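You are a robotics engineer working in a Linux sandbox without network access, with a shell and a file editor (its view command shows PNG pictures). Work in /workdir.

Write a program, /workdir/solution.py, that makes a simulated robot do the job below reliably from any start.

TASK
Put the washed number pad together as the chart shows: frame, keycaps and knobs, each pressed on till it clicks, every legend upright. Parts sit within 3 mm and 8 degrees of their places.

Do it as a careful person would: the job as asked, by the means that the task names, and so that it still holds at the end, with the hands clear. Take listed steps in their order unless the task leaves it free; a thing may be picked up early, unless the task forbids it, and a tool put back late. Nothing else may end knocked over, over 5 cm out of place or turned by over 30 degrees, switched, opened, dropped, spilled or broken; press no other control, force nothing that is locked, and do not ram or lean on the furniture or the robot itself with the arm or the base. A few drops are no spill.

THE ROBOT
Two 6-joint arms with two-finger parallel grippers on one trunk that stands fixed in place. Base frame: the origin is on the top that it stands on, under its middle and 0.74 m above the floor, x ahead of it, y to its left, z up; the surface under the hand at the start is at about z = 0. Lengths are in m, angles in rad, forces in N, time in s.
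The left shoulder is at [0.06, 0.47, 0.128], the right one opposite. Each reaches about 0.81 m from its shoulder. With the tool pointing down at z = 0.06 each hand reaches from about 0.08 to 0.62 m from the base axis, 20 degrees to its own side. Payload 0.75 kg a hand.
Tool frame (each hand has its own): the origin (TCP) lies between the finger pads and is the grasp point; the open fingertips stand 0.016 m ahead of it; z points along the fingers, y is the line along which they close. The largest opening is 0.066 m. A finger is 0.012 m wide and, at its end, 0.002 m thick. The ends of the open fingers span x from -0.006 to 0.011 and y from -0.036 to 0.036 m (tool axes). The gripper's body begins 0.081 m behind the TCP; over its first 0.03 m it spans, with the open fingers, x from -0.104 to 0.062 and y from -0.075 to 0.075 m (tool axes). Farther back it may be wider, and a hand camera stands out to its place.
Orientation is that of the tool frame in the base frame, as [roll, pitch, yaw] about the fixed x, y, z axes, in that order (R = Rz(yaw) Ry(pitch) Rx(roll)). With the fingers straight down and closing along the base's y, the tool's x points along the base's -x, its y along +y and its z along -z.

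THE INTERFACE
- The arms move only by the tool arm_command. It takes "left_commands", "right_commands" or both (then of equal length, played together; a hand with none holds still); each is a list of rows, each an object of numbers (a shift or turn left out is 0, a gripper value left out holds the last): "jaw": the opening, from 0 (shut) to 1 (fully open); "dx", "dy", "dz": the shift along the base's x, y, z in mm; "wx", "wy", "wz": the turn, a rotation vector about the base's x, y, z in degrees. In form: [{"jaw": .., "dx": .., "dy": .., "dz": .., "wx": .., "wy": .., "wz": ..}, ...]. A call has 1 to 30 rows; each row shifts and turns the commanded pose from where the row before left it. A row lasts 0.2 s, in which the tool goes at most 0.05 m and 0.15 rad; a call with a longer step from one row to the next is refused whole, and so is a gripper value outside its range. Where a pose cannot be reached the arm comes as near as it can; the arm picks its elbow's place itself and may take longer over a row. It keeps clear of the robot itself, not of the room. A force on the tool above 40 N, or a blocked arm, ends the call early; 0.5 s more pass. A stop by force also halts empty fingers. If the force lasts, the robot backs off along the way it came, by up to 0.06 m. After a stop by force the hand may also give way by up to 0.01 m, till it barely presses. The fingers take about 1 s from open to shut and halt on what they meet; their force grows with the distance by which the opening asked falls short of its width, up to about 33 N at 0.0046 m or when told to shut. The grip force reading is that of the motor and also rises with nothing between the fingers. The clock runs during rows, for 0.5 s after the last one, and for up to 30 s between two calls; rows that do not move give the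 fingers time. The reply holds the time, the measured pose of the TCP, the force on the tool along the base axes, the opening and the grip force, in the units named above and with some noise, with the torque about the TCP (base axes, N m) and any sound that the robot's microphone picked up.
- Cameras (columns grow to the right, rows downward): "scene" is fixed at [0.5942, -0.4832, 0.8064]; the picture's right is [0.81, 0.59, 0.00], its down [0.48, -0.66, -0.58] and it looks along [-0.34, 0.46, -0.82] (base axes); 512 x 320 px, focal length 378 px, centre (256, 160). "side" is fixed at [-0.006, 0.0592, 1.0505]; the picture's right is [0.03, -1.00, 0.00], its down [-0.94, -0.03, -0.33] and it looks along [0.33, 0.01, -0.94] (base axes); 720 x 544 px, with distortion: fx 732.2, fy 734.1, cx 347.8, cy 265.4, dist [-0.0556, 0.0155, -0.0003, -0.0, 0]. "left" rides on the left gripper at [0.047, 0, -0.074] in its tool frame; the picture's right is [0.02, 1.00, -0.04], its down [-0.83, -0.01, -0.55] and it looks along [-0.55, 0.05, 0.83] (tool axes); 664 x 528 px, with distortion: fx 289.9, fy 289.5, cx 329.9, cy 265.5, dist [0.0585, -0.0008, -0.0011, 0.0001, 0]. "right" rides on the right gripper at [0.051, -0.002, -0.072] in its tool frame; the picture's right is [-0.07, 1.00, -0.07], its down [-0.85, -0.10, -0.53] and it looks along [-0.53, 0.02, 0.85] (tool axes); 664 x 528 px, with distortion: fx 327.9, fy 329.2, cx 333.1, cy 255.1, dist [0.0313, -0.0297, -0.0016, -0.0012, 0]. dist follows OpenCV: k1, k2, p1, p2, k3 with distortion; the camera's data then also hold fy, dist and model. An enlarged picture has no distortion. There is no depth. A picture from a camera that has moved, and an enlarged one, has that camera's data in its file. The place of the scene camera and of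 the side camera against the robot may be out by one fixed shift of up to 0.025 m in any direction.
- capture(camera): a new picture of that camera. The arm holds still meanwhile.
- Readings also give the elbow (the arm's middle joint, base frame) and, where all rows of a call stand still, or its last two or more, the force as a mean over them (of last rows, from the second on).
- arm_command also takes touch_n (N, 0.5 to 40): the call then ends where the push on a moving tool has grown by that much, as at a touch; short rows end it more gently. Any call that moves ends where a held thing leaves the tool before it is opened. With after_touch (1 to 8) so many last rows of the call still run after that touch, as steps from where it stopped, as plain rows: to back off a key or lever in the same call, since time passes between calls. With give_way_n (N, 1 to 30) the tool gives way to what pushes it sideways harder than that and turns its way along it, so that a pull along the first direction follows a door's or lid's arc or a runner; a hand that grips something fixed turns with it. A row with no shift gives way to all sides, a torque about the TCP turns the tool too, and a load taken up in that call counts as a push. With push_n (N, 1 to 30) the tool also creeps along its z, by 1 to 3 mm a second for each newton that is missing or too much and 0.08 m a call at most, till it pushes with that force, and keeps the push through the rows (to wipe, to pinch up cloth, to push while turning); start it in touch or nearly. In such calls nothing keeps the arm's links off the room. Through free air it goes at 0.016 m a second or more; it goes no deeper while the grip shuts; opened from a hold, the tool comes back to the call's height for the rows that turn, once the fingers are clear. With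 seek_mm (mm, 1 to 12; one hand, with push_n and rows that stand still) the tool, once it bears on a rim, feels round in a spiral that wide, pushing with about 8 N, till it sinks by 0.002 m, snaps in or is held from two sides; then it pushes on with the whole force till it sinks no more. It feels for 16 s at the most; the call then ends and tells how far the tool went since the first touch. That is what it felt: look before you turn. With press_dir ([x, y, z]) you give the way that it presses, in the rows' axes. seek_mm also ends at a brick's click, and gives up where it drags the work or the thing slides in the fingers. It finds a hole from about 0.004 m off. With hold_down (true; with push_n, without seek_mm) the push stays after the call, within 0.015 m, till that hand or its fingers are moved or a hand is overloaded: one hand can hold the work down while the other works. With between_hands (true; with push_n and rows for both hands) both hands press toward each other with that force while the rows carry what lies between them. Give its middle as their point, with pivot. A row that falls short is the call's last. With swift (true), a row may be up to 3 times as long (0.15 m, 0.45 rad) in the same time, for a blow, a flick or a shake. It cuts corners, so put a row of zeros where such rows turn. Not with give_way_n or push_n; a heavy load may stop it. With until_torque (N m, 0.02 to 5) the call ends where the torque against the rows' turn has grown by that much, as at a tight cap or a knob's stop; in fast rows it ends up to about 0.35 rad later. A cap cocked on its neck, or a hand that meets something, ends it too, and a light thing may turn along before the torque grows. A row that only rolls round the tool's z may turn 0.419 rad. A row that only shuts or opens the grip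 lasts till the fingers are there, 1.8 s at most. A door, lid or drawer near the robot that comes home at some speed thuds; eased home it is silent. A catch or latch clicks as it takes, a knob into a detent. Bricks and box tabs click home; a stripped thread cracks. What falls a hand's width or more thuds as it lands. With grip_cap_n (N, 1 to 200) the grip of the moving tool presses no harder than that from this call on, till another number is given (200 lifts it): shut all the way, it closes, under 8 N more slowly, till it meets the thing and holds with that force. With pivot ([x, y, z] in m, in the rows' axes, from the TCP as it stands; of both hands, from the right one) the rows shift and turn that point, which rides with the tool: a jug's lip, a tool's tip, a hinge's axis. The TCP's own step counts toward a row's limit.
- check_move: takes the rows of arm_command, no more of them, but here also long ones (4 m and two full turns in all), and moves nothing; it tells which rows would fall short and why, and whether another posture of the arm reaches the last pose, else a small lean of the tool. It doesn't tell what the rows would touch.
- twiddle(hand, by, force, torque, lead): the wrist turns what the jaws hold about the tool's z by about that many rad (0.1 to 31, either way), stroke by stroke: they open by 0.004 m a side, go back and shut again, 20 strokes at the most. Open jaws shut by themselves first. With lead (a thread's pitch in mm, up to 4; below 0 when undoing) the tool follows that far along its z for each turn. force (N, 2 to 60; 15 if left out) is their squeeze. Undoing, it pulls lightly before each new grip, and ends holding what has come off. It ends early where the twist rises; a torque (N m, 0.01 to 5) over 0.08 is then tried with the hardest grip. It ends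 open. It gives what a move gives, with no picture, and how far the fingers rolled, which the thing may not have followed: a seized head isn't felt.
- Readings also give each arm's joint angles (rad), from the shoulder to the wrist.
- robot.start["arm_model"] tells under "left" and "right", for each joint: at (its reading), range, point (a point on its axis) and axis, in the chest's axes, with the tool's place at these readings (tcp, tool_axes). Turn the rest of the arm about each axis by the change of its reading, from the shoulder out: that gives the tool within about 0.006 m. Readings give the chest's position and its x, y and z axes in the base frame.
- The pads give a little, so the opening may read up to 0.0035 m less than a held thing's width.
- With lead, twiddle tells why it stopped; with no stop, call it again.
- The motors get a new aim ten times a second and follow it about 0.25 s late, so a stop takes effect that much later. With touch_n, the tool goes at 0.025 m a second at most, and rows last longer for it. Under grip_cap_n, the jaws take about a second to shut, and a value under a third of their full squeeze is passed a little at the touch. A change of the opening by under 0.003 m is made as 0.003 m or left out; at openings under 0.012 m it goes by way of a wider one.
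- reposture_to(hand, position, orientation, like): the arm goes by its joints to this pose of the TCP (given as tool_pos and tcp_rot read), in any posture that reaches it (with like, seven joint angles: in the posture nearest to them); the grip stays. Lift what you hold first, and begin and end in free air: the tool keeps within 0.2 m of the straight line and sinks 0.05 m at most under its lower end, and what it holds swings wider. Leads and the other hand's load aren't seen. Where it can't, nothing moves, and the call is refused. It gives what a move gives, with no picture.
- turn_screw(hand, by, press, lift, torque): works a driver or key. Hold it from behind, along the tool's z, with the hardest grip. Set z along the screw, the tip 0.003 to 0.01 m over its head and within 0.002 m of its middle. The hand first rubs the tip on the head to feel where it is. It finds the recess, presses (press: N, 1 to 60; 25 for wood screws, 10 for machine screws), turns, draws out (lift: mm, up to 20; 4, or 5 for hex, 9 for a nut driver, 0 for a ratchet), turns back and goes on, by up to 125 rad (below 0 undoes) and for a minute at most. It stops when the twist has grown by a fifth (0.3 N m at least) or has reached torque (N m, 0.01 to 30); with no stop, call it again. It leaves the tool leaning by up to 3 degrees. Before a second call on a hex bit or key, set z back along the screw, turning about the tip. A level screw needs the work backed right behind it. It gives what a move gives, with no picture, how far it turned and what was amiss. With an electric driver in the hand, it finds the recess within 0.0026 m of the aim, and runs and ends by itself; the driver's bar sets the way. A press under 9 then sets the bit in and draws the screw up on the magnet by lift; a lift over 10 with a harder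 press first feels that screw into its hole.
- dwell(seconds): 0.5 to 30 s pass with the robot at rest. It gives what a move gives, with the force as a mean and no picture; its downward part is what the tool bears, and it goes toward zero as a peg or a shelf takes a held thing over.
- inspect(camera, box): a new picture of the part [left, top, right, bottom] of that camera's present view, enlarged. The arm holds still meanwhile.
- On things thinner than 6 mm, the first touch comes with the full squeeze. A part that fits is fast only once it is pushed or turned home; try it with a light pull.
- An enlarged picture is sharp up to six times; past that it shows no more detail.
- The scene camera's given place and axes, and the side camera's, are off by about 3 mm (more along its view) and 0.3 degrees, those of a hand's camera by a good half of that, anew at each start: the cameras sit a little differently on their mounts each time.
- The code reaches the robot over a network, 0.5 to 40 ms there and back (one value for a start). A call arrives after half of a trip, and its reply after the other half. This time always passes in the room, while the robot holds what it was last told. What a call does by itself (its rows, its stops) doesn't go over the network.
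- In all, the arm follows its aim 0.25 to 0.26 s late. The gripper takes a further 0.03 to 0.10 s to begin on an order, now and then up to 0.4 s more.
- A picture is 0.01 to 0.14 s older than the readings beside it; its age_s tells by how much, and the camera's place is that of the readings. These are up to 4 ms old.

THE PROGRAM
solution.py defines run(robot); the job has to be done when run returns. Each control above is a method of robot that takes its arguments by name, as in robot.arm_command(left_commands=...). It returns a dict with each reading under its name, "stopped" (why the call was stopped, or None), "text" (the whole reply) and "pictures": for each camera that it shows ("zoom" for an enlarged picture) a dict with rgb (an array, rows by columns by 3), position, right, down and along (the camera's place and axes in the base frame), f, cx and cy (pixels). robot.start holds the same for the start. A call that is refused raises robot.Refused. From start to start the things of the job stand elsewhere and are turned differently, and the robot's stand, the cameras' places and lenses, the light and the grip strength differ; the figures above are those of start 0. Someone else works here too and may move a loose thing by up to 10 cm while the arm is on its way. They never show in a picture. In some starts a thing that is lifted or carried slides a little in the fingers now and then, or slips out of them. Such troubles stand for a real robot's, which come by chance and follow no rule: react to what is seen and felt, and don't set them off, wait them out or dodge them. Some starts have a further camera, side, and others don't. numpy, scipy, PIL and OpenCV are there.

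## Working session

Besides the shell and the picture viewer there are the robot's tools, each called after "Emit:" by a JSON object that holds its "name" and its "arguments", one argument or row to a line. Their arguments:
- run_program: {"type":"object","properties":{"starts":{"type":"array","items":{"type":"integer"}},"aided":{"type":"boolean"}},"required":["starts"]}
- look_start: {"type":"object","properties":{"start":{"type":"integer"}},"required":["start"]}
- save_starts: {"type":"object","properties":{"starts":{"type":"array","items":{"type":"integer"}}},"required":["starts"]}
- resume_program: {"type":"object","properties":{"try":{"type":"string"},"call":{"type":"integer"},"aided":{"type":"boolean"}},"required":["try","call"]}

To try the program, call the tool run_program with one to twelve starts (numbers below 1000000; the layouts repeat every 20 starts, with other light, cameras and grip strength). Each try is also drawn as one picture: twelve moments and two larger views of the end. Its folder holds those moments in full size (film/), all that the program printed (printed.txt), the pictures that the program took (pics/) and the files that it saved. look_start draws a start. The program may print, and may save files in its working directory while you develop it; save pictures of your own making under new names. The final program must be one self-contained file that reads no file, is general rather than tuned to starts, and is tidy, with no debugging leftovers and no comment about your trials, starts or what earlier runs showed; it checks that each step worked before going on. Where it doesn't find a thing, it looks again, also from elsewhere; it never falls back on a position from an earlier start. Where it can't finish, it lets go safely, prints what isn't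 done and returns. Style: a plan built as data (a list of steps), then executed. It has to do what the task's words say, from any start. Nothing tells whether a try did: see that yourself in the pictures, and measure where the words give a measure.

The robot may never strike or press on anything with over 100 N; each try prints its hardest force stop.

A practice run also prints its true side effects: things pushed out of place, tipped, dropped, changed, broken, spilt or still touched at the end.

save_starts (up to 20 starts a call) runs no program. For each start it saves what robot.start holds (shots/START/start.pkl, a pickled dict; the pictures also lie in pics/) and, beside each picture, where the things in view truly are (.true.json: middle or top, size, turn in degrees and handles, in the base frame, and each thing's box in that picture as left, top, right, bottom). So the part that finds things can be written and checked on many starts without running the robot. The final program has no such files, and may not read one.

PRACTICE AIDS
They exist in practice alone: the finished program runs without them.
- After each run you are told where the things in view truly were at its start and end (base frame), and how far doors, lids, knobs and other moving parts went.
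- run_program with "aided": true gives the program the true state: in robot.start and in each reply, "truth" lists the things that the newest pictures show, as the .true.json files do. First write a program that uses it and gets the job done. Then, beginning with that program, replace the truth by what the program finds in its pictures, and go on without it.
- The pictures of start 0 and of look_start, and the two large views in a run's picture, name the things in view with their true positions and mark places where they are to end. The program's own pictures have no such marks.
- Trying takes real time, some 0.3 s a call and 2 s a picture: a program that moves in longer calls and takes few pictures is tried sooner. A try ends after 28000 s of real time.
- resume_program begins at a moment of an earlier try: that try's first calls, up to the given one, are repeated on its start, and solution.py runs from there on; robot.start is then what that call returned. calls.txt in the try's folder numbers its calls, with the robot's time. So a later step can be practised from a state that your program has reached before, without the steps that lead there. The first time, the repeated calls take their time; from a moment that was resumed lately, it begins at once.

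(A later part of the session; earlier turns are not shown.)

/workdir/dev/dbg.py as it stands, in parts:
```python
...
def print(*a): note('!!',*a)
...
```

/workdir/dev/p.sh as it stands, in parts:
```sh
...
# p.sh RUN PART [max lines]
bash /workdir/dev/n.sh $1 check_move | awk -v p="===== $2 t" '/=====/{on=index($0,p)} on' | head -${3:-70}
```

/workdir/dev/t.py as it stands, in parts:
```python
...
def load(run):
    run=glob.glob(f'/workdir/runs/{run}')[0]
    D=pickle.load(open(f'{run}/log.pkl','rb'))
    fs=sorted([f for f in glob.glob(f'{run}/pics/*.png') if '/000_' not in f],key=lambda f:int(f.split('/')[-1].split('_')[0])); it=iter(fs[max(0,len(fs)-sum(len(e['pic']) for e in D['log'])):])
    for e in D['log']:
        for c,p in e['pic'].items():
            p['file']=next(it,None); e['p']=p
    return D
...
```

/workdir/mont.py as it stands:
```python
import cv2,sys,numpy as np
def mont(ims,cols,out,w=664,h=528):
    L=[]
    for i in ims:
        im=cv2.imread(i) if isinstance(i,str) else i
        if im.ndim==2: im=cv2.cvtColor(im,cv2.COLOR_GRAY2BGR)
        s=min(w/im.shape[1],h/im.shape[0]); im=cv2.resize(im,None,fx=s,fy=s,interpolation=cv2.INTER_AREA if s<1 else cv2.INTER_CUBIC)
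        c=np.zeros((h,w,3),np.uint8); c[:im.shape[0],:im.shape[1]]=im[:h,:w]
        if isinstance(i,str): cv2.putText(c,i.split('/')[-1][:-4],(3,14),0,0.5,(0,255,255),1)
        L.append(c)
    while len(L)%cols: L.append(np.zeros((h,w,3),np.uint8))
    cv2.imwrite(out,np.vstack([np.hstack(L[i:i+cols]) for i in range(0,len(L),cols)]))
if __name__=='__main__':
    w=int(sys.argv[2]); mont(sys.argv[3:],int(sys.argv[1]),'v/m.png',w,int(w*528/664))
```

View /workdir/v/m.png

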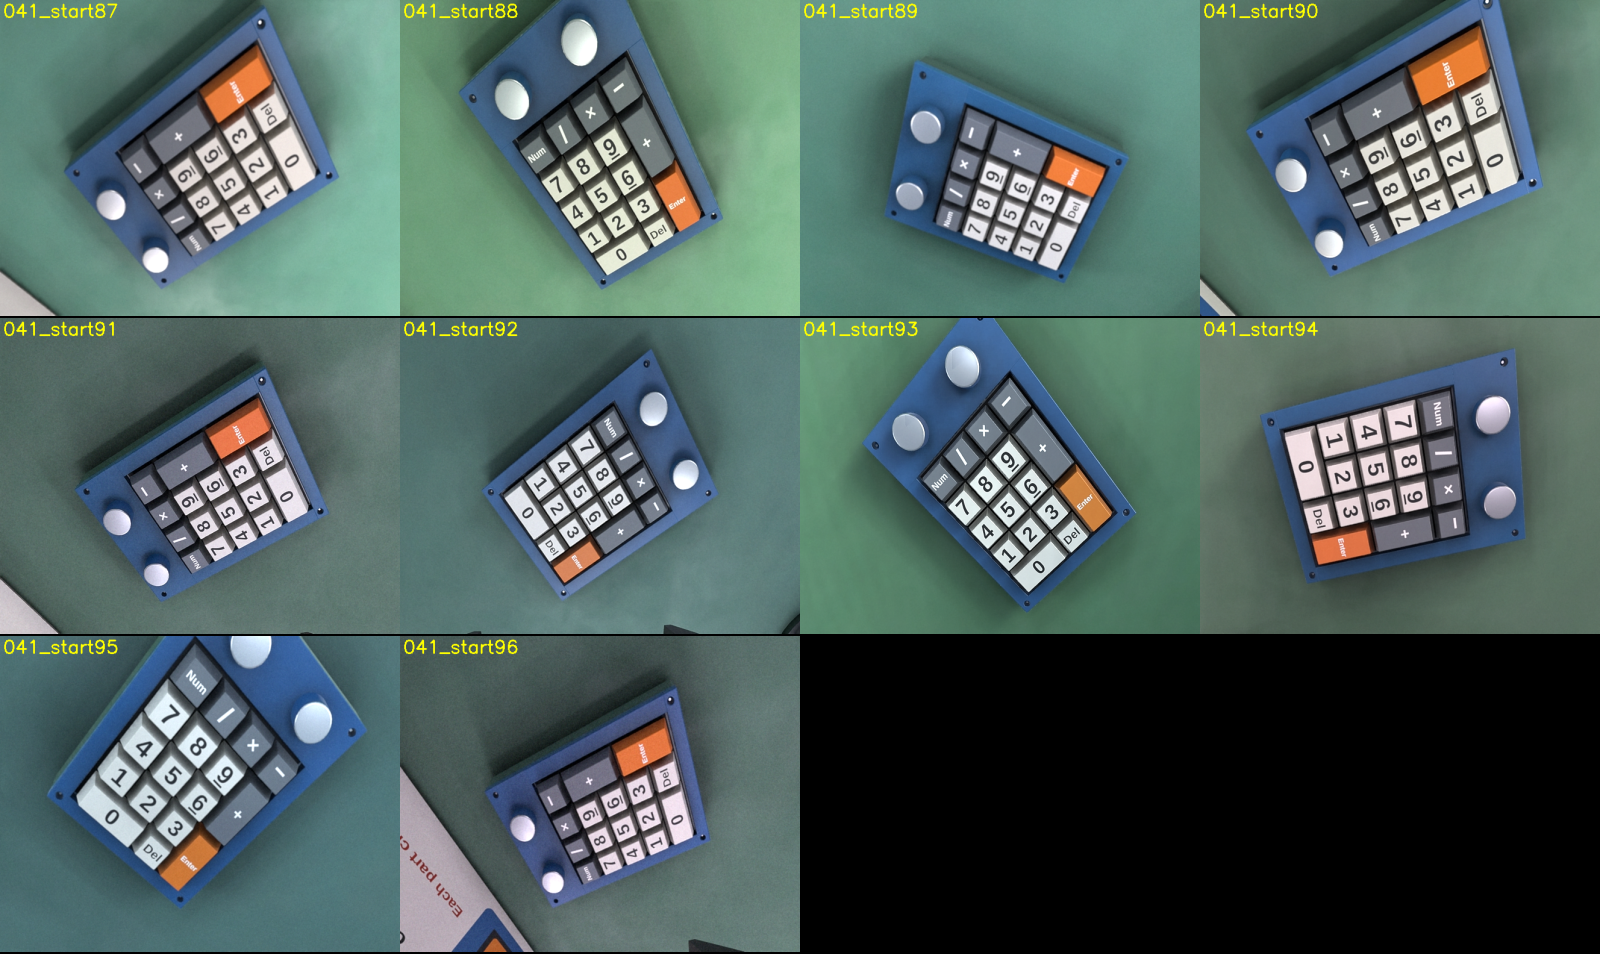

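```bash
cd /workdir/runs/041_start96; ls; cat printed.txt; ls film; head -3 calls.txt; awk '{print $4}' calls.txt | sort | uniq -c; awk 'NF>4' calls.txt | head; cat pics/$(ls pics | grep json | sort -n | tail -1)
```

```text
calls.txt
film
film.png
pics
printed.txt
solution.py
the right arm stopped: stopped in row 4 (right hand): the force on the tool passed its limit at 47 N (the readings are from after the stop); the commanded pose is now the measured one
left knob isn't in the hand as it should be
The number pad is together.
00_0s.png
01_39s.png
02_98s.png
03_147s.png
04_236s.png
05_367s.png
06_505s.png
07_766s.png
08_898s.png
09_1050s.png
10_1293s.png
11_1472s.png
1 4.2 s arm_command
2 4.9 s reposture_to
3 4.9 s inspect
    701 arm_command
    359 check_move
    306 inspect
      4 reposture_to
{"position": [0.197, -0.1205, 0.3354], "right": [-0.8676, 0.4913, 0.0767], "down": [0.3596, 0.5134, 0.7792], "along": [0.3435, 0.7036, -0.6221], "f": 1491.0, "cx": 639.2, "cy": 1098.7, "age_s": 0.038}
```

View /workdir/runs/041_start96/film.png

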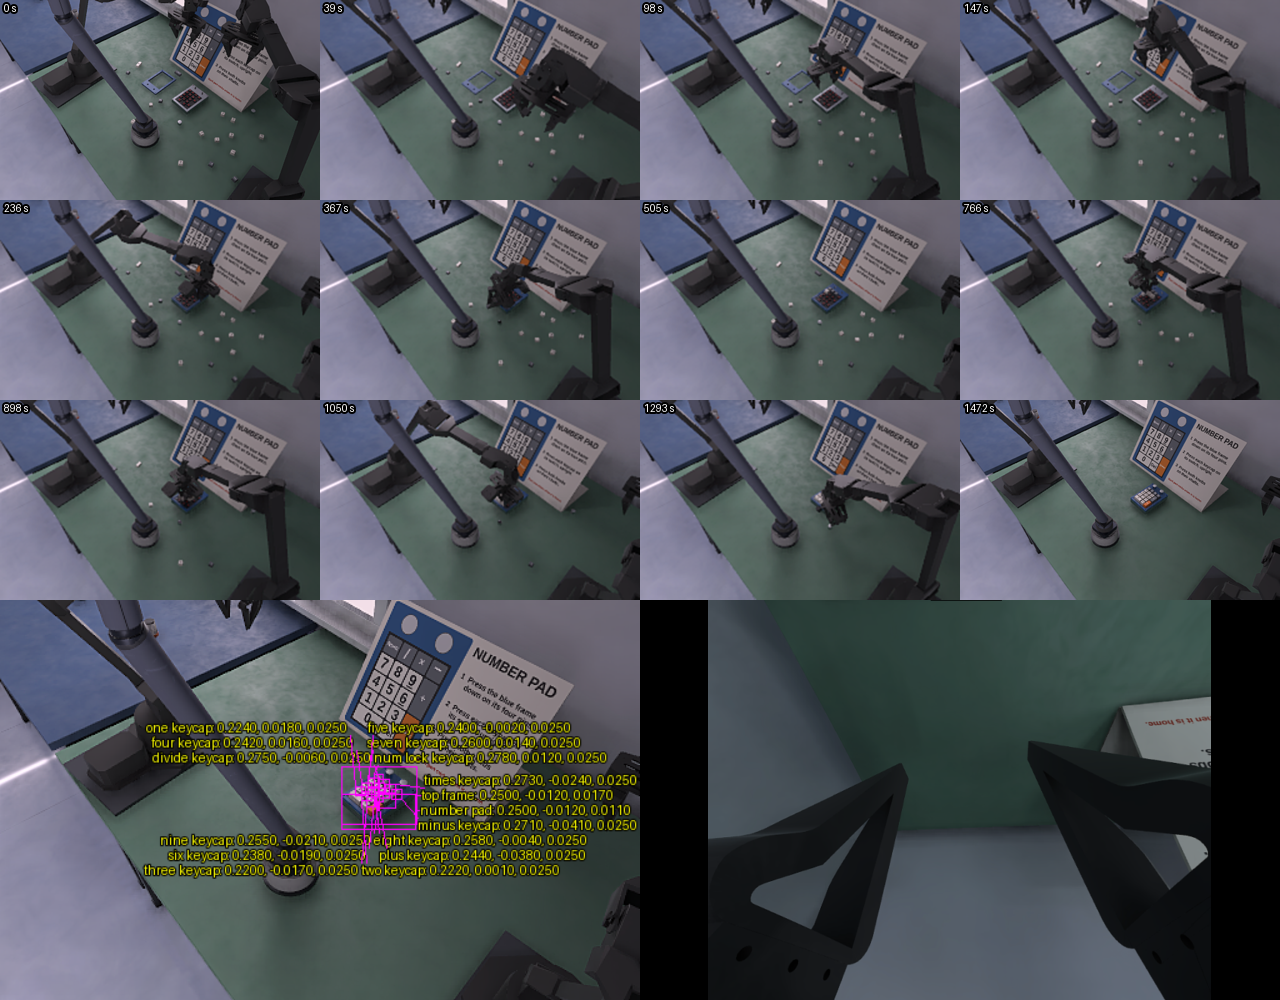

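```bash
cd /workdir; bash mk.sh; md5sum solution.py; sed -n 1,265p src/d_arm.py | grep -n "stopped" ; cat src/e_room.py
```

```text
36a4604d6812993b227d6da10e0d2ecc  solution.py
129:            if self.reading["stopped"] or "out of reach" in self.reading["text"]:
133:                raise Trouble(f"the {self.name} arm stopped: {self.reading['stopped'] or 'out of reach'}")
# ---------------------------------------------------------------- keeping clear

class Room:
    """What stands in the arms' way: the chart, the walls, the camera pole, the arms' own bases, and the pad."""

    POLE = np.array([0.02, 0.0])
    CHART_SLOPE = 60 * DEG
    WAYS = ring(1, n=72)[np.r_[0:4, 50:72]]

    def __init__(self):
        self.table = 0.0
        self.chart, self.chart_width = None, 0.0
        self.bounds = np.ones(len(self.WAYS))
        self.pad = None

    def from_chart(self, points):
        if self.chart is None:
            return np.ones(points.shape[:-1])
        x, y, z = np.moveaxis(act(inv(self.chart), points), -1, 0)
        sides = np.array([z * np.cos(self.CHART_SLOPE) - x * np.sin(self.CHART_SLOPE),
                          abs(y) - self.chart_width / 2, z - 0.63 * self.chart_width])
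        return sides.max(0)

    def from_walls(self, points):
        """Walls may stand beyond the table, ahead and to the right; a sill may jut out over its far edge."""
        return (self.bounds - 0.05 * self.WAYS[:, 0] - points @ self.WAYS.T).min(-1)

    def from_robot(self, arm, points):
        def from_post(middle, radius, height):
            return np.maximum(norm(points[..., :2] - middle) - radius, points[..., 2] - height)

        leaning = self.POLE - np.maximum(points[..., 2:] - 0.1, 0) * [0.2, 0]
        return np.min([from_post(self.POLE, 0.045, 0.11), from_post(leaning, 0.03, 1),
                       from_post(arm.shoulder[:2], 0.075, 0.17)], 0)

    def from_pad(self, points):
        if self.pad is None:
            return np.ones(points.shape[:-1])
        return (abs(act(inv(self.pad), points) - [0, 0.012, -0.03]) - [0.05, 0.07, 0.05]).max(-1)

    def clearances(self, arm, q, load=()):
        """How far hand, forearm and load (points in the tool frame) are from furniture, the robot and the pad."""
        points = act(arm.fk(q), np.vstack([HAND, *load]))
        forearm = np.linspace(*arm.elbow_and_wrist(q), 6)
        furniture = np.r_[self.from_chart(points), self.from_chart(forearm) - 0.04, self.from_walls(points)].min()
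        return np.array([furniture, self.from_robot(arm, points).min(), self.from_pad(points).min()])

    def routes(self, arm, start, goal, load=()):
        """Yields free paths between two postures: round the shoulder, with ever larger detours."""
        def polar(q):
            x, y, z = act(arm.fk(q), TIP) - arm.shoulder
            return np.array([q[0] + wrap(np.arctan2(y, x) - q[0]), np.hypot(x, y), z])

        def along(u, detour):
            heading, radius, z = a + (b - a) * u
            out, up, ahead = np.array(detour) * np.sin(np.pi * min(2 * u, 2 - 2 * u, 0.5))
            R = arm.fk(start + (goal - start) * u)[:3, :3]
            return pose(R, arm.shoulder + rz(heading) @ [radius + out, 0, z] + [ahead, 0, up]) @ shift(*-TIP)

        a, b = polar(start), polar(goal)
        ends = np.minimum(self.clearances(arm, start, load), self.clearances(arm, goal, load))
        wanted = np.minimum(ends - 2 * MM, [0.03, 0.025, 0.008])
        detours = itertools.product((0, -0.03, -0.07, -0.12, -0.2, 0.04, 0.1), (0, 0.02, 0.05, 0.1, 0.2), (0, 0.1, 0.2))
        shares = np.linspace(0, 1, 33)
        for detour in sorted(detours, key=lambda detour: np.abs(detour) @ [1, 2, 1.5]):
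            postures = (arm.ik(along(u, detour)) for u in shares[1:-1])
            if all(arm.reaches(q, 0.5) and np.all(self.clearances(arm, q, load) > wanted) for q in postures):
                poses = [along(u, detour) for u in shares]
                rows = np.cumsum([0] + [max(norm((B - A)[:3, 3]) / 0.036, norm(rotvec(B[:3, :3] @ A[:3, :3].T)) / 0.13)
                                        for A, B in zip(poses, poses[1:])])
                count = int(rows[-1]) + 1
                stops = np.r_[np.arange(1, count), count - np.array([0.4, 0.1, 0])] * rows[-1] / count
                yield [arm.ik(along(u, detour)) for u in np.interp(stops, rows, shares)]

    def route(self, arm, T, load=(), then=()):
        """The first free path to T that the robot itself accepts, also with the poses that are to follow."""
        for _, path in zip(range(4), self.routes(arm, arm.joints(), arm.ik(T), load)):
            if arm.accepts([arm.fk(q - arm.offsets) for q in path + [arm.ik(after) for after in then]]):
                return path
        return None
```

Emit:
{"name": "run_program", "arguments": {
  "starts": [96],
  "aided": true
}}

```text
start 96: the program ran to its end; ended at 1597 s after 1498 calls; force stops 1, the hardest at 40 N; side effects: none; picture: runs/042_start96/film.png
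truly, at the start (base frame, m): number pad middle [0.254, -0.015, 0.011], turned -96.0 degrees; top frame middle [0.243, 0.157, -0.004], turned 87.0 degrees; num lock keycap middle [0.163, 0.073, -0.002], turned 122.0 degrees; divide keycap middle [0.083, -0.344, -0.002], turned 168.0 degrees; times keycap middle [0.185, 0.304, -0.002], turned -167.0 degrees; minus keycap middle [0.072, -0.254, -0.002], turned 10.0 degrees; seven keycap middle [0.164, -0.285, -0.002], turned 15.0 degrees; eight keycap middle [0.011, 0.078, -0.002], turned -177.0 degrees; nine keycap middle [0.287, -0.208, -0.002], turned -71.0 degrees; plus keycap middle [0.343, 0.128, -0.002], turned -3.0 degrees; four keycap middle [0.284, -0.161, -0.002], turned -69.0 degrees; five keycap middle [0.295, -0.328, -0.002], turned 112.0 degrees; six keycap middle [0.222, -0.242, -0.002], turned -64.0 degrees; one keycap middle [0.169, -0.213, -0.002], turned 131.0 degrees; two keycap middle [0.151, -0.154, -0.002], turned 70.0 degrees; three keycap middle [0.004, -0.174, -0.002], turned -54.0 degrees
truly, at the end (base frame, m): number pad middle [0.254, -0.011, 0.011], turned -96.0 degrees; top frame middle [0.254, -0.011, 0.017], turned -96.0 degrees; num lock keycap middle [0.281, 0.013, 0.025], turned 84.0 degrees; divide keycap middle [0.279, -0.004, 0.025], turned 84.0 degrees; times keycap middle [0.277, -0.022, 0.025], turned 84.0 degrees; minus keycap middle [0.276, -0.04, 0.025], turned 83.0 degrees; seven keycap middle [0.263, 0.015, 0.025], turned 84.0 degrees; eight keycap middle [0.261, -0.003, 0.025], turned 83.0 degrees; nine keycap middle [0.26, -0.02, 0.025], turned 84.0 degrees; plus keycap middle [0.249, -0.037, 0.025], turned 84.0 degrees; four keycap middle [0.246, 0.017,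 0.025], turned 84.0 degrees; five keycap middle [0.244, -0.001, 0.025], turned 84.0 degrees; six keycap middle [0.242, -0.018, 0.025], turned 84.0 degrees; one keycap middle [0.228, 0.019, 0.025], turned 85.0 degrees; two keycap middle [0.226, 0.001, 0.025], turned 85.0 degrees; three keycap middle [0.224, -0.017, 0.025], turned 84.0 degrees
not fast []
```

```bash
cd /workdir; cp dev/final_v11.py solution.py; grep -n -B6 -A6 "passed its limit" runs/042_start96/notes.txt | cut -c1-230; grep "!!" runs/042_start96/notes.txt; grep -A1 "=====" runs/042_start96/notes.txt | grep -v "^--" | cut -c1-150; diff <(head -900 runs/041_start96/calls.txt | awk '{print $1,$4}') <(head -900 runs/042_start96/calls.txt | awk '{print $1,$4}') | head -5
```

```text
549-[971]     settle [0.2 -1.4 -4.4] -> [0.0 -0.4 1.3] [-0.8 -0.3 0.1] 2
550-[973]     bear 4 [0.1 -0.1 -0.5] F [11.5 0.4 13.1]
551-[974]     bear 9 [0.1 -0.0 -0.6] F [-7.7 -0.4 10.8]
552-[975]     bear 14 [0.1 0.1 -0.7] F [0.9 0.3 16.4]
553-[976]     bear 19 [0.2 0.0 -0.8] F [17.5 0.5 27.2]
554-[977]     bear 24 [0.2 0.1 -0.8] F [8.1 -0.4 26.7]
555:[978]    arm_command stopped in row 4 (left hand): the force on the tool passed its limit at 40 N (the readings are from after the stop); the commanded pose is now the measured one ['stopped in row 4 (left hand): the force on 
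556-[978]     pressed [0.0 -0.2 -0.5] F [-1.3 -0.0 4.4] drift [-0.1 0.1 -0.0 0.0 0.1 -0.1]
557-[985]    see True [0.1 0.0 -0.0 -0.1 -0.0 0.2] share 0.96
558-[985]    held [0.0 0.3 4.2] roll -4.00
559-[986]    pad True [0.4 -0.2 -0.3 0.1 0.3 0.5] share 0.90
560-[987]     settle [-0.2 -0.7 1.1] -> [-0.2 -0.7 1.1] [-0.2 0.2 0.1] 0
561-[988]    see True [-0.0 -0.0 -0.0 -0.1 -0.0 -0.0] share 0.96
[1001] !! Del doesn't click in this grip
[1248] !! left knob isn't in the hand as it should be
[1285] !! left knob isn't in the hand as it should be
[1498] !! The number pad is together.
[156] ===== frame t 46.63
[156] choose left at [250.0 158.0 -12.2] pt [41.8 23.7 0.9] lean 0 cost 0.00 1.01 None
[206] ===== Num t 50.03
[207] choose left at [157.5 76.8 -12.2] pt [0.0 0.0 4.2] lean 0 cost 0.00 0.41 None
[263] ===== / t 56.18
[266]    check_move None ["right hand would fall short: row 14, 15 (row 14: the arm would meet the robot's body; short by 0.029 m and 0.0 rad; no clea
[356] ===== x t 64.04
[356] choose left at [182.9 307.9 -12.2] pt [0.0 0.0 4.2] lean 0 cost 0.00 0.56 None
[390] ===== 7 t 68.57
[390] choose right at [159.8 -280.1 -12.2] pt [0.0 0.0 4.2] lean 0 cost 0.00 0.63 None
[426] ===== 8 t 72.59
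[429]    check_move None ["left hand would fall short: row 19, 20 (row 19: the arm would meet the robot's body; short by 0.027 m and 0.0 rad; no clear
[625] ===== 9 t 100.99
[625] choose right at [286.1 -201.9 -12.2] pt [0.0 0.0 4.2] lean 0 cost 0.00 1.67 None
[663] ===== 4 t 105.88
[663] choose right at [283.3 -154.2 -12.2] pt [0.0 0.0 4.2] lean 0 cost 0.00 0.87 None
[699] ===== 5 t 110.01
[699] choose right at [293.6 -322.8 -12.2] pt [0.0 0.0 4.2] lean 0 cost 0.00 1.64 None
[736] ===== 6 t 115.19
[736] choose right at [220.1 -235.3 -12.2] pt [0.0 0.0 4.2] lean 0 cost 0.00 1.57 None
[777] ===== 1 t 120.89
[777] choose right at [165.2 -207.4 -12.2] pt [0.0 0.0 4.2] lean 0 cost 0.00 0.45 None
[810] ===== 2 t 125.28
[810] choose right at [147.3 -147.0 -12.2] pt [0.0 0.0 4.2] lean 0 cost 0.00 1.36 None
[848] ===== 3 t 131.24
[849] choose right at [-4.1 -168.5 -12.2] pt [0.0 0.0 4.2] lean 0 cost 0.00 1.36 None
[887] ===== 0 t 137.34
[890] choose left at [256.3 309.6 -12.2] pt [0.0 0.0 4.2] lean 0 cost 0.00 0.40 None
[931] ===== Del t 142.52
[933] choose left at [113.8 91.2 -12.2] pt [0.0 0.0 4.2] lean 0 cost 0.49 1.50 None
[1050] ===== - t 158.52
[1050] choose right at [64.6 -250.9 -12.2] pt [0.0 0.0 4.2] lean 0 cost 0.00 0.41 None
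[1088] ===== + t 165.46
[1088] choose left at [337.8 127.2 -12.2] pt [0.0 0.0 4.2] lean 0 cost 1.55 1.30 None
[1143] ===== Enter t 173.80
[1143] choose left at [75.3 175.5 -12.2] pt [0.0 0.0 4.2] lean 0 cost 0.00 1.67 None
[1195] ===== check t 180.99
[1200]    pad True [-0.6 -2.0 1.4 0.3 -0.0 0.0] share 0.84
[1234] ===== Num t 210.25
[1234] ===== / t 210.25
[1234] ===== x t 210.25
[1234] ===== 7 t 210.25
[1234] ===== 8 t 210.25
[1234] ===== 9 t 210.25
[1234] ===== 4 t 210.25
[1234] ===== 5 t 210.25
[1234] ===== 6 t 210.25
[1234] ===== 1 t 210.25
[1234] ===== 2 t 210.25
[1234] ===== 3 t 210.25
[1234] ===== 0 t 210.25
[1234] ===== Del t 210.25
[1234] ===== - t 210.25
[1234] ===== + t 210.25
[1234] ===== Enter t 210.25
[1234] ===== left knob t 210.25
[1235] choose right at [126.3 -55.4 -12.2] pt [0.0 0.0 4.7] lean 0 cost 1.23 0.58 None
[1384] ===== right knob t 221.05
[1384] choose right at [378.3 -237.2 -12.2] pt [0.0 0.0 7.0] lean 35 cost 2.60 9.34 [140.0 -100.0]
[1485] ===== check t 229.95
[1490]    pad True [-1.6 -0.3 1.1 -0.2 0.6 -0.1] share 0.82
[1496] ===== frame t 242.13
[1496] ===== left knob t 242.13
[1496] ===== right knob t 242.13
[1498] !! The number pad is together.
166c166
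< 166 inspect
---
> 166 arm_command
169c169
```

```bash
cd /workdir; md5sum solution.py dev/final_v11.py; awk '/^\[1234\] ===== left knob/,/===== right knob/' runs/042_start96/notes.txt | grep -v settle | cut -c1-150 | head -70; echo ......; awk '/^\[263\] =====/,/===== x/' runs/042_start96/notes.txt | cut -c1-170 | head -50
```

```text
3cba2ab5d899035678c1f6b0f942fea0  solution.py
3cba2ab5d899035678c1f6b0f942fea0  dev/final_v11.py
[1234] ===== left knob t 210.25
[1235] choose right at [126.3 -55.4 -12.2] pt [0.0 0.0 4.7] lean 0 cost 1.23 0.58 None
[1239]    see True [0.6 -3.2 2.4 0.0 0.0 0.0] share 0.68
[1247]     gap 0.00 15.40
[1248]    see False [0.0 0.0 0.0 0.0 0.0 0.0] share 0.67
[1248] !! left knob isn't in the hand as it should be
[1261]     bear 2 [-0.7 -1.1 2.7] F [-4.1 0.8 14.3]
[1263]     pressed [-0.8 -1.1 2.8] F [-7.9 0.7 -0.8] drift [-0.2 0.2 -0.2 -0.0 0.2 0.3]
[1265]     gap 18.90 18.40
[1272]    see True [0.3 -1.9 2.7 0.0 0.0 0.0] share 0.73
[1272] choose right at [140.3 -101.9 -9.4] pt [0.0 0.0 4.7] lean 0 cost 0.00 0.58 None
[1276]    see True [0.3 0.7 -0.0 0.0 0.0 0.0] share 0.71
[1284]     gap 0.00 15.80
[1285]    see False [0.0 0.0 0.0 0.0 0.0 0.0] share 0.58
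[1285] !! left knob isn't in the hand as it should be
[1298]     bear 2 [1.1 0.1 2.9] F [3.4 -1.4 15.6]
[1300]     pressed [1.1 0.1 2.9] F [-1.8 -0.7 2.0] drift [0.1 -0.0 -0.1 -0.1 -0.0 0.0]
[1302]     gap 19.30 19.60
[1309]    see True [0.3 1.3 2.7 0.0 0.0 0.0] share 0.73
[1309] choose left at [140.3 -98.7 -9.5] pt [0.0 0.0 4.7] lean 0 cost 0.18 0.58 None
[1316]    see True [0.8 2.7 -2.3 0.0 0.0 0.0] share 0.73
[1332]     gap 0.00 15.80
[1333]    see True [0.2 0.4 0.3 0.0 0.0 0.0] share 0.76
[1333]    held [-0.3 0.4 3.5] roll 0.07
[1335]     gap 21.89 21.70
[1345]     gap 0.00 15.80
[1346]    see True [0.5 0.0 -0.2 0.0 0.0 0.0] share 0.79
[1346]    held [-0.3 0.2 3.4] roll 0.17
[1354]    see True [0.0 -0.1 -0.3 0.0 0.0 0.0] share 0.77
[1354]    held [-0.3 0.3 3.7] roll 0.17
[1355]    pad True [2.2 -0.2 -0.1 0.1 -0.1 -0.1] share 0.85
[1357]    see True [0.0 -0.0 -0.0 0.0 0.0 0.0] share 0.79
[1357]    held [-0.3 0.3 3.7] roll 0.17
[1358]    pad True [-0.3 -0.0 -0.1 -0.1 0.1 -0.0] share 0.87
[1363]     bear 4 [0.6 0.4 -0.1] F [3.1 0.1 11.6]
[1364]     pressed [0.6 0.2 0.0] F [-9.5 0.2 -0.6] drift [0.0 -0.0 0.3 0.1 -0.7 -0.2]
[1365]     gap 19.30 19.10
[1369]    pad True [0.0 0.2 0.1 0.3 -0.0 -0.0] share 0.89
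[1370]    see True [0.5 0.5 -0.0 0.0 0.0 0.0] share 0.72
[1370]   on_seat True [0.5 0.6 10.9 0.0 0.0 0.0]
[1373]    pad True [-0.0 -0.5 0.4 -0.2 -0.0 -0.0] share 0.86
[1377]     bear 4 [0.1 -1.2 -1.4] F [7.8 -0.3 14.0]
[1378]     bear 9 [0.6 -1.4 -1.9] F [3.5 -1.5 16.3]
[1379]    arm_command None ['heard: snap']
[1379]     bear 14 [-0.3 -1.0 -2.2] F [4.4 -0.5 21.6]
[1380]     pressed [0.2 -1.0 -1.0] F [-12.5 -1.0 -2.6] drift [-0.0 0.3 -0.3 0.0 0.2 -0.1]
[1383]    pad True [-0.5 -0.2 -0.2 0.0 0.0 0.0] share 0.86
[1384]    see True [-0.1 -0.1 1.3 0.0 0.0 0.0] share 0.73
[1384]   on_seat True [-0.1 -0.1 9.5 0.0 0.0 0.0]
[1384] ===== right knob t 221.05
......
[263] ===== / t 56.18
[266]    check_move None ["right hand would fall short: row 14, 15 (row 14: the arm would meet the robot's body; short by 0.029 m and 0.0 rad; no clear posture reaches th
[267]    check_move None ["right hand would fall short: row 14, 15 (row 14: the arm would meet the robot's body; short by 0.029 m and 0.0 rad; no clear posture reaches th
[268]    check_move None ["right hand would fall short: row 14, 15 (row 14: the arm would meet the robot's body; short by 0.029 m and 0.0 rad; no clear posture reaches th
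[269]    check_move None ["right hand would fall short: row 14, 15 (row 14: the arm would meet the robot's body; short by 0.029 m and 0.0 rad; no clear posture reaches th
[270]    check_move None ["right hand would fall short: row 15 (row 15: the arm would meet the robot's body; short by 0.003 m and 0.0 rad; no clear posture reaches the la
[271]    check_move None ["right hand would fall short: row 15 (row 15: the arm would meet the robot's body; short by 0.003 m and 0.0 rad; no clear posture reaches the la
[272]    check_move None ["right hand would fall short: row 15 (row 15: the arm would meet the robot's body; short by 0.003 m and 0.0 rad; no clear posture reaches the la
[273]    check_move None ["right hand would fall short: row 16 (row 16: the arm would meet the robot's body; short by 0.003 m and 0.0 rad; no clear posture reaches the la
[275] choose right at [77.0 -338.9 -12.2] pt [0.0 0.0 5.9] lean 26 cost 1.04 inf [140.0 20.0]
[279]    see True [3.7 -3.7 0.0 0.0 -0.0 -0.4] share 1.00
[283]     settle [-0.4 0.2 -0.5] -> [-0.4 0.2 -0.5] [0.1 -0.1 0.2] 0
[285]     gap 0.00 14.70
[286]    see True [0.2 -0.0 0.6 0.2 0.0 -0.2] share 1.00
[286]    held [0.1 0.4 5.6] roll 5.09
[299]     bear 2 [0.9 1.2 0.7] F [7.0 -2.0 11.5]
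[301]     pressed [1.2 1.4 1.0] F [3.3 -0.6 -0.7] drift [0.1 -0.1 0.1 0.3 -0.1 0.1]
[303]     gap 18.20 17.70
[312]    see True [-1.4 -1.4 0.4 -0.1 -0.1 -0.1] share 1.00
[313] choose right at [139.5 21.9 -11.8] pt [0.0 0.0 4.2] lean 0 cost 1.91 0.56 None
[317]    see True [1.7 -1.7 -1.1 -0.2 0.1 0.3] share 1.00
[323]     settle [-0.5 -0.2 -0.6] -> [-0.4 0.3 0.3] [-0.2 0.1 0.1] 2
[325]     gap 0.00 14.90
[326]    see True [0.0 -0.2 0.7 -0.0 0.2 -1.1] share 1.00
[326]    held [0.5 -0.3 3.3] roll 0.22
[334]    see True [-0.0 -0.0 -0.0 -0.1 -0.0 0.2] share 1.00
[334]    held [0.5 -0.3 3.3] roll 0.09
[335]    pad True [1.0 0.5 0.0 -0.0 0.3 -0.2] share 0.91
[337]     settle [0.3 2.9 2.2] -> [-1.1 0.3 -0.7] [0.7 -0.5 0.1] 1
[338]    see True [0.1 -0.0 0.1 -0.1 0.2 0.1] share 1.00
[338]    held [0.5 -0.3 3.2] roll 0.02
[339]    pad True [0.3 0.1 -0.0 -0.0 -0.0 -0.0] share 0.92
[342]     settle [-1.0 0.1 -7.0] -> [0.4 -0.5 -0.0] [1.1 -0.8 0.1] 3
[344]     bear 4 [0.2 0.5 -0.5] F [-5.2 0.7 7.2]
[345]     bear 9 [0.3 0.4 -0.7] F [5.7 -0.2 15.3]
[346]     bear 14 [0.3 0.5 -0.8] F [12.1 -0.4 21.5]
[347]    arm_command None ['heard: snap']
[347]     bear 19 [0.4 0.4 -1.8] F [1.2 0.5 18.6]
[348]     pressed [0.3 0.4 -1.5] F [-5.9 0.2 -0.6] drift [0.1 -0.0 0.3 -0.2 -0.2 0.3]
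[349]     settle [0.0 0.0 2.7] -> [-0.1 0.4 1.0] [0.3 0.1 0.1] 1
[350]    see True [-0.2 0.0 -0.3 -0.2 0.4 0.1] share 1.00
[350]    held [0.7 -0.3 3.5] roll -0.12
[351]     gap 18.40 18.70
[355]    pad True [-0.4 -0.4 0.2 0.0 -0.1 -0.0] share 0.88
[356]    see True [-0.7 -0.1 -1.4 -0.4 0.2 0.1] share 1.00
[356]   on_seat True [-0.8 -0.1 5.2 -0.4 0.2 0.1]
[356] ===== x t 64.04
```

```bash
cd /workdir; sed -n 95,262p src/d_arm.py
```

```text
        rows, at = [], self.aim
        for aim in aims:
            step = np.r_[(aim - at)[:3, 3] / MM, rotvec(aim[:3, :3] @ at[:3, :3].T) / DEG]
            count = split * int(max(norm(step[:3]) / 48, norm(step[3:]) / 8.4)) + 1
            step = np.round(step / count, 1)
            rows += [dict(zip(("dx", "dy", "dz", "wx", "wy", "wz"), step.tolist())) for _ in range(count)]
            at = pose(rot(step[3:] * DEG * count) @ at[:3, :3], at[:3, 3] + step[:3] * MM * count)
        return rows, at

    def accepts(self, aims):
        """Asks the robot whether it can go through these aims."""
        picks = np.unique(np.round(np.linspace(0, len(aims) - 1, 28)).astype(int))
        rows, _ = self.rows([aims[i] for i in picks], split=False)
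        return "short" not in self.ask("check_move", **{self.name + "_commands": rows})["text"]

    def from_body(self, *poses):
        """The shortest level way from the arm's base or the robot's middle to one of these poses."""
        return min(((T[:3, 3] - axis) * (1 - UP) for T in poses for axis in (self.shoulder, 0)), key=norm)

    def kept_clear(self, aims):
        """Near the robot's body, shifts the aims outward till the robot accepts them."""
        way = self.from_body(aims[0], aims[-1])
        for step in np.arange(0, 13, 3) * MM if norm(way) < 0.19 else ():
            moved = [shift(*unit(way) * step) @ aim for aim in aims]
            if self.accepts(moved):
                return moved
        return aims

    def send(self, aims, gap=None):
        rows, aim = self.rows(self.kept_clear(aims))
        if gap is not None:
            rows[0]["jaw"] = float(np.clip(gap / WIDE, 0, 1))
        for first in range(0, len(rows), 30):
            self.reading = self.ask("arm_command", **{self.name + "_commands": rows[first:first + 30]})
            if self.reading["stopped"] or "out of reach" in self.reading["text"]:
                for arm in (self, self.other):
                    arm.reading = self.reading
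                    arm.aim, arm.pinned = arm.read_pose(), False
                raise Trouble(f"the {self.name} arm stopped: {self.reading['stopped'] or 'out of reach'}")
        self.aim = aim

    def lag(self):
        return self.ik(self.aim) + self.offsets - self.joints()

    def slack(self, q):
        """The least and the most by which each joint trails its aim at rest."""
        reach = np.array([1, norm((self.elbow_and_wrist(q)[1] - self.shoulder)[:2])])
        return reach @ self.SAG + self.drift + np.outer([-0.5, 0.5], reach @ self.SLACK)

    def drive(self, aims, gap=None):
        """Sends aims through free air, and learns from the joints that moved where their slack ends."""
        before, last = self.joints(), [self.ik(aim) for aim in [self.aim] + aims][-5:]
        self.send(aims, gap)
        moved, lag, (low, high) = self.joints() - before, self.lag(), self.slack(self.joints())
        rose = np.where(len(aims) > 4, 2 * lag > low + high, moved > 0)
        sure = (abs(moved) > 0.08 * DEG) & ((last[-1] > last[0]) == rose)
        self.drift += lag - np.where(sure, np.where(rose, high, low), np.clip(lag, low, high))
        self.drift = np.clip(self.drift, -self.MOST_DRIFT, self.MOST_DRIFT)

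    def aims_for(self, path):
        """The aims that lead through these joint angles, first taking up the slack of each joint that has to move."""
        at, lead, aims = self.joints(), self.lag(), []
        for q in path:
            moves, (low, high) = abs(q - at) > 0.05 * DEG, self.slack(q)
            lead = np.where(moves, np.where(q > at, high, low), np.clip(lead, low, high))
            aims += [] if aims else [at + lead]
            at = np.where(moves, q, at)
            aims.append(at + lead)
        return [self.fk(q - self.offsets) for q in aims]

    def follow(self, path, gap=None):
        self.drive(self.aims_for(path), gap)

    def travel(self, path, gap=None):
        self.way_back = []
        way_back = [*path[::-1], self.joints()]
        self.follow(path, gap)
        self.way_back = way_back

    def straight(self, T):
        start = self.tool()
        way, turn = (T - start)[:3, 3], rotvec(T[:3, :3] @ start[:3, :3].T)
        count = int(max(norm(way) / (12 * MM), norm(turn) / (5 * DEG))) + 3
        shares = np.sin(np.arange(1, count + 1) / count * np.pi / 2)
        return [self.ik(pose(rot(turn * u) @ start[:3, :3], start[:3, 3] + way * u)) for u in shares]

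    def line(self, T, gap=None):
        self.follow(self.straight(T), gap)

    def withdraw(self, T, gap=None):
        """Goes from T straight up and then back into free air."""
        self.line(above(T))
        self.line(hover(T), gap)
        if not self.pinned:
            self.line(shift(z=0.02) @ hover(T))
            self.pin_aim()

    def jacobian(self, q, point):
        return np.array([act(self.fk(q + d), point) - act(self.fk(q), point) for d in np.eye(6) * 1e-5]).T / 1e-5

    def nudge(self, way, point=TIP, height_weight=0.3):
        """Shifts a point of the tool by a few millimetres. It doesn't turn the aim, as small turns come out roughly."""
        q, lag = self.joints(), self.lag()
        axes, (low, high) = rz(q[0]), self.slack(q)
        per_metre = np.array([self.ik(shift(*axis * 1e-4) @ self.aim) - self.ik(self.aim) for axis in axes.T]) / 1e-4
        J = self.jacobian(q, point)
        grid = np.stack(np.meshgrid(*[np.linspace(-1, 1, n) for n in (33, 21, 33)]), -1).reshape(-1, 3)
        best = np.linalg.lstsq(per_metre.T[:3], ((low + high) / 2 - lag)[:3], rcond=None)[0] + way @ axes
        for span in ([8, 6, 20], [1, 0.6, 2]):
            steps = best + grid * span * MM
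            lags, cost = lag + steps @ per_metre, 1e-4 * norm(steps) ** 2
            for doubt in np.outer([-0.04, 0.04], high - low):
                moves = lags - np.clip(lags, low - doubt, high + doubt)
                cost += norm((moves @ J.T - way) * [1, 1, height_weight]) ** 2
            best = steps[cost.argmin()]
        self.drive([shift(*axes @ best * u) @ self.aim for u in (0.5, 0.8, 0.95, 1)])

    def miss(self, T, point=TIP):
        """The way from where that point of the tool is to where it would be at T."""
        return act(T, point) - act(self.tool(), point)

    def settle(self, T, sideways=0.5 * MM, height=1 * MM, point=TIP, tries=8):
        for _ in range(tries):
            way = self.miss(T, point)
            if norm(way[:2]) < sideways and abs(way[2]) < height:
                return
            self.nudge(way, point, sideways / height)
            sideways, height = sideways * 1.1, height * 1.1
        self.pinned &= np.all(abs(self.drift) < self.MOST_DRIFT)

    def bear(self, T, force):
        """Pushes straight down with that force, at T or lower."""
        q, start = self.ik(shift(z=min(0, -self.miss(T)[2])) @ T), self.ik(self.aim)
        sinks = np.clip((self.ik(shift(z=-MM) @ self.fk(q)) - q) / (0.02 * DEG), -1, 1)
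        low, high = self.slack(q)
        strain = self.jacobian(q, TIP)[2] * force / self.STIFFNESS
        goal = q - self.offsets + low + (high - low) * (1 + sinks) / 2 - strain
        self.send([self.fk(start + (goal - start) * u) for u in (0.35, 0.7, 1, 1)])

    def press(self, T, most, leeway=np.inf):
        """Goes down to T and pushes ever harder, up to that force or till something snaps; then eases off.

        It gives up where a fair push leaves it more than `leeway` over T. Returns the lowest height that it got to.
        """
        snaps, lowest = self.snaps, self.tool()[2, 3]
        try:
            self.send(self.aims_for(self.straight(T)))
            for force in np.arange(most % 5, most + 1, 5):
                if self.snaps > snaps or (force > 12 and self.miss(T)[2] < -leeway):
                    break
                self.bear(T, force)
                lowest = self.tool()[2, 3]
            q = self.joints()
            self.send([self.fk(q - self.offsets + self.slack(q).mean(0))])
        except Trouble:
            pass
        return min(lowest, self.tool()[2, 3])

    def open_to(self, gap):
        self.send([self.aim] * 3, gap)

    def picture(self, corner, share, gap):
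        """An enlarged part of the camera's view, given in shares of the whole, with fingers at that gap masked."""
        size = np.array(self.optics["rgb"].shape[1::-1])
        box = [int(v) for v in (*(size * corner), *(size * np.add(corner, share)))]
        view = View(self.ask("inspect", camera=self.name, box=box)["pictures"]["zoom"], self.tool() @ self.lens)
        view.arm, view.joints = self, self.joints() - self.offsets
        for hull in () if gap is None else finger_hulls(gap):
```

```bash
cd /workdir; grep -n reposture runs/041_start96/calls.txt runs/042_start96/calls.txt; grep -n "def pin_aim" -A 16 src/d_arm.py; cat > /tmp/c.py <<'E'
import sys,glob,json,numpy as np
run=sys.argv[1]; C=[l.split() for l in open(f'/workdir/runs/{run}/calls.txt')]
fs=sorted([f for f in glob.glob(f'/workdir/runs/{run}/pics/*.json') if '/000_' not in f],key=lambda f:int(f.split('/')[-1].split('_')[0]))
I=[c for c in C if c[3]=='inspect']; fs=fs[len(fs)-len(I):]; P={c[0]:f for c,f in zip(I,fs)}
R=[int(c[0]) for c in C if c[3]=='reposture_to'][2:]
for r in R:
    for c in C[r-22:r+8]:
        if c[3]=='check_move': continue
        x=''
        if c[0] in P: p=json.load(open(P[c[0]])); x=(P[c[0]].split('/')[-1],p['position'],p['along'])
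        print(*c,x)
    print()
E
python3 /tmp/c.py 041_start96; cd dev; python3 show.py 042_start96 4 400 1248r 1248 1285r 1285
```

```text
runs/041_start96/calls.txt:2:2 4.9 s reposture_to
runs/041_start96/calls.txt:6:6 9.0 s reposture_to
runs/041_start96/calls.txt:306:306 343.4 s reposture_to
runs/041_start96/calls.txt:368:368 384.8 s reposture_to
runs/042_start96/calls.txt:2:2 4.9 s reposture_to
runs/042_start96/calls.txt:6:6 9.0 s reposture_to
runs/042_start96/calls.txt:982:982 1042.3 s reposture_to
runs/042_start96/calls.txt:1053:1053 1130.4 s reposture_to
48:    def pin_aim(self):
49-        """Makes the robot's own aim equal to ours, at the start and after a stop: rows only tell it differences."""
50-        self.reading = self.ask(
51-            "reposture_to", hand=self.name, position=self.aim[:3, 3].tolist(), like=self.read("joint angles").tolist(),
52-            orientation=Rotation.from_matrix(self.aim[:3, :3]).as_euler("xyz").tolist())
53-        self.pinned, self.drift = True, np.zeros(6)
54-
55-    def read(self, what):
56-        return np.array(self.reading[f"{self.name}_{what}"])
57-
58-    def read_pose(self):
59-        return pose(Rotation.from_euler("xyz", self.read("tcp_rot")).as_matrix(), self.read("tool_pos"))
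60-
61-    def joints(self):
62-        return self.ik(self.read_pose()) + self.offsets
63-
64-    def tool(self):
286 329.6 s arm_command 
288 330.9 s arm_command 
290 332.2 s arm_command 
291 332.2 s inspect ('323_zoom.json', [0.0785, -0.3483, 0.0978], [0.0395, 0.2096, -0.977])
293 334.1 s arm_command 
295 335.4 s arm_command 
297 336.8 s arm_command 
299 338.1 s arm_command 
301 339.6 s arm_command 
303 341.1 s arm_command 
305 342.6 s arm_command 
306 343.4 s reposture_to 

347 368.7 s arm_command 
349 370.1 s arm_command 
351 371.4 s arm_command 
353 372.1 s arm_command 
355 373.2 s arm_command 
357 374.8 s arm_command 
359 376.1 s arm_command 
361 377.4 s arm_command 
363 379.0 s arm_command 
364 379.0 s inspect ('398_zoom.json', [0.1398, 0.0027, 0.1309], [0.2027, -0.0123, -0.9792])
367 384.1 s arm_command 
368 384.8 s reposture_to 
372 389.0 s arm_command 
373 389.1 s inspect ('408_zoom.json', [0.124, -0.0157, 0.1152], [0.1889, 0.5181, -0.8342])
375 391.1 s arm_command 
```

View /workdir/v/m.png

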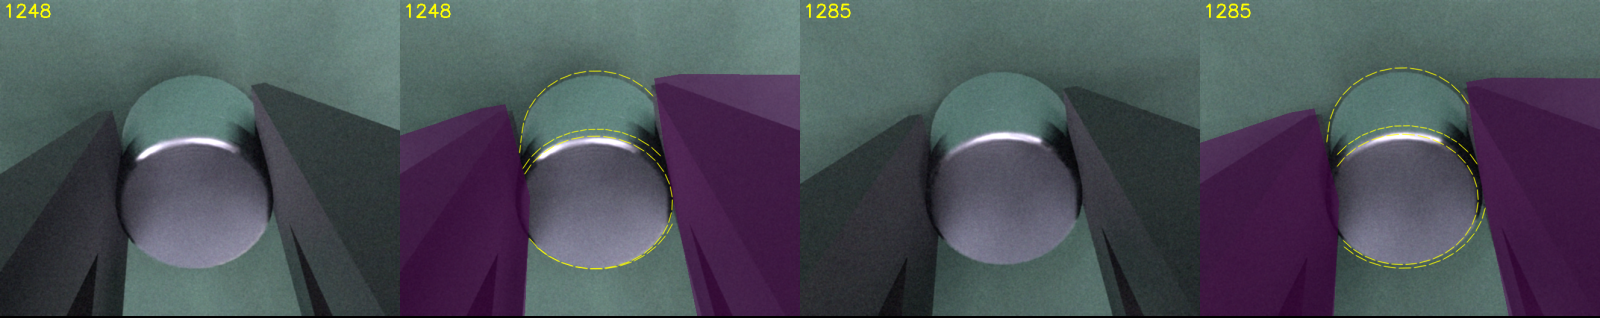

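```bash
cd /workdir/dev; cat > /tmp/b.py <<'E'
import sys; sys.path.insert(0,'/workdir/dev')
from t import *
L=[]
for n in range(315,412):
    for f in glob.glob(f'/workdir/runs/041_start96/pics/{n}_*.png'):
        p=json.load(open(f[:-3]+'json')); print(n,p['position'],p['along'],p['right'])
        im=cv2.imread(f); im=np.clip(im*1.8,0,255).astype(np.uint8); cv2.putText(im,str(n),(5,28),0,1,(0,255,255),2); L.append(im)
for f in glob.glob('/workdir/runs/041_start96/pics/000_s*.png')+['/workdir/runs/041_start96/film/00_0s.png']: L.append(np.clip(cv2.imread(f)*1.5,0,255).astype(np.uint8))
mont(L,4,'/workdir/v/m.png',450,358)
E
python3 /tmp/b.py; sed -n 262,312p ../runs/041_start96/calls.txt | tr '\n' ';'
```

```text
323 [0.0785, -0.3483, 0.0978] [0.0395, 0.2096, -0.977] [-0.917, 0.396, 0.0479]
352 [0.0812, -0.3426, 0.1221] [0.0409, 0.2269, -0.973] [-0.9201, 0.3884, 0.0518]
362 [0.0794, -0.348, 0.0969] [0.0443, 0.2321, -0.9717] [-0.9192, 0.3904, 0.0513]
371 [0.079, -0.3474, 0.0985] [0.0408, 0.2218, -0.9743] [-0.9188, 0.3914, 0.0506]
398 [0.1398, 0.0027, 0.1309] [0.2027, -0.0123, -0.9792] [0.6774, 0.7238, 0.1312]
408 [0.124, -0.0157, 0.1152] [0.1889, 0.5181, -0.8342] [-0.8319, 0.5358, 0.1444]
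262 312.5 s check_move;263 312.6 s check_move;264 312.6 s check_move;265 312.7 s check_move;266 313.9 s check_move;267 313.9 s check_move;268 317.4 s arm_command;269 317.4 s inspect;270 318.0 s check_move;271 319.5 s arm_command;272 319.5 s check_move;273 321.0 s arm_command;274 321.1 s check_move;275 322.4 s arm_command;276 322.4 s inspect;277 322.9 s check_move;278 324.2 s arm_command;279 324.2 s check_move;280 325.6 s arm_command;281 325.6 s check_move;282 326.9 s arm_command;283 326.9 s check_move;284 328.2 s arm_command;285 328.3 s check_move;286 329.6 s arm_command;287 329.6 s check_move;288 330.9 s arm_command;289 330.9 s check_move;290 332.2 s arm_command;291 332.2 s inspect;292 332.8 s check_move;293 334.1 s arm_command;294 334.1 s check_move;295 335.4 s arm_command;296 335.4 s check_move;297 336.8 s arm_command;298 336.8 s check_move;299 338.1 s arm_command;300 338.1 s check_move;301 339.6 s arm_command;302 339.6 s check_move;303 341.1 s arm_command;304 341.1 s check_move;305 342.6 s arm_command;306 343.4 s reposture_to;307 343.5 s check_move;308 343.5 s check_move;309 343.6 s check_move;310 343.6 s check_move;311 343.6 s check_move;312 343.7 s check_move;
```

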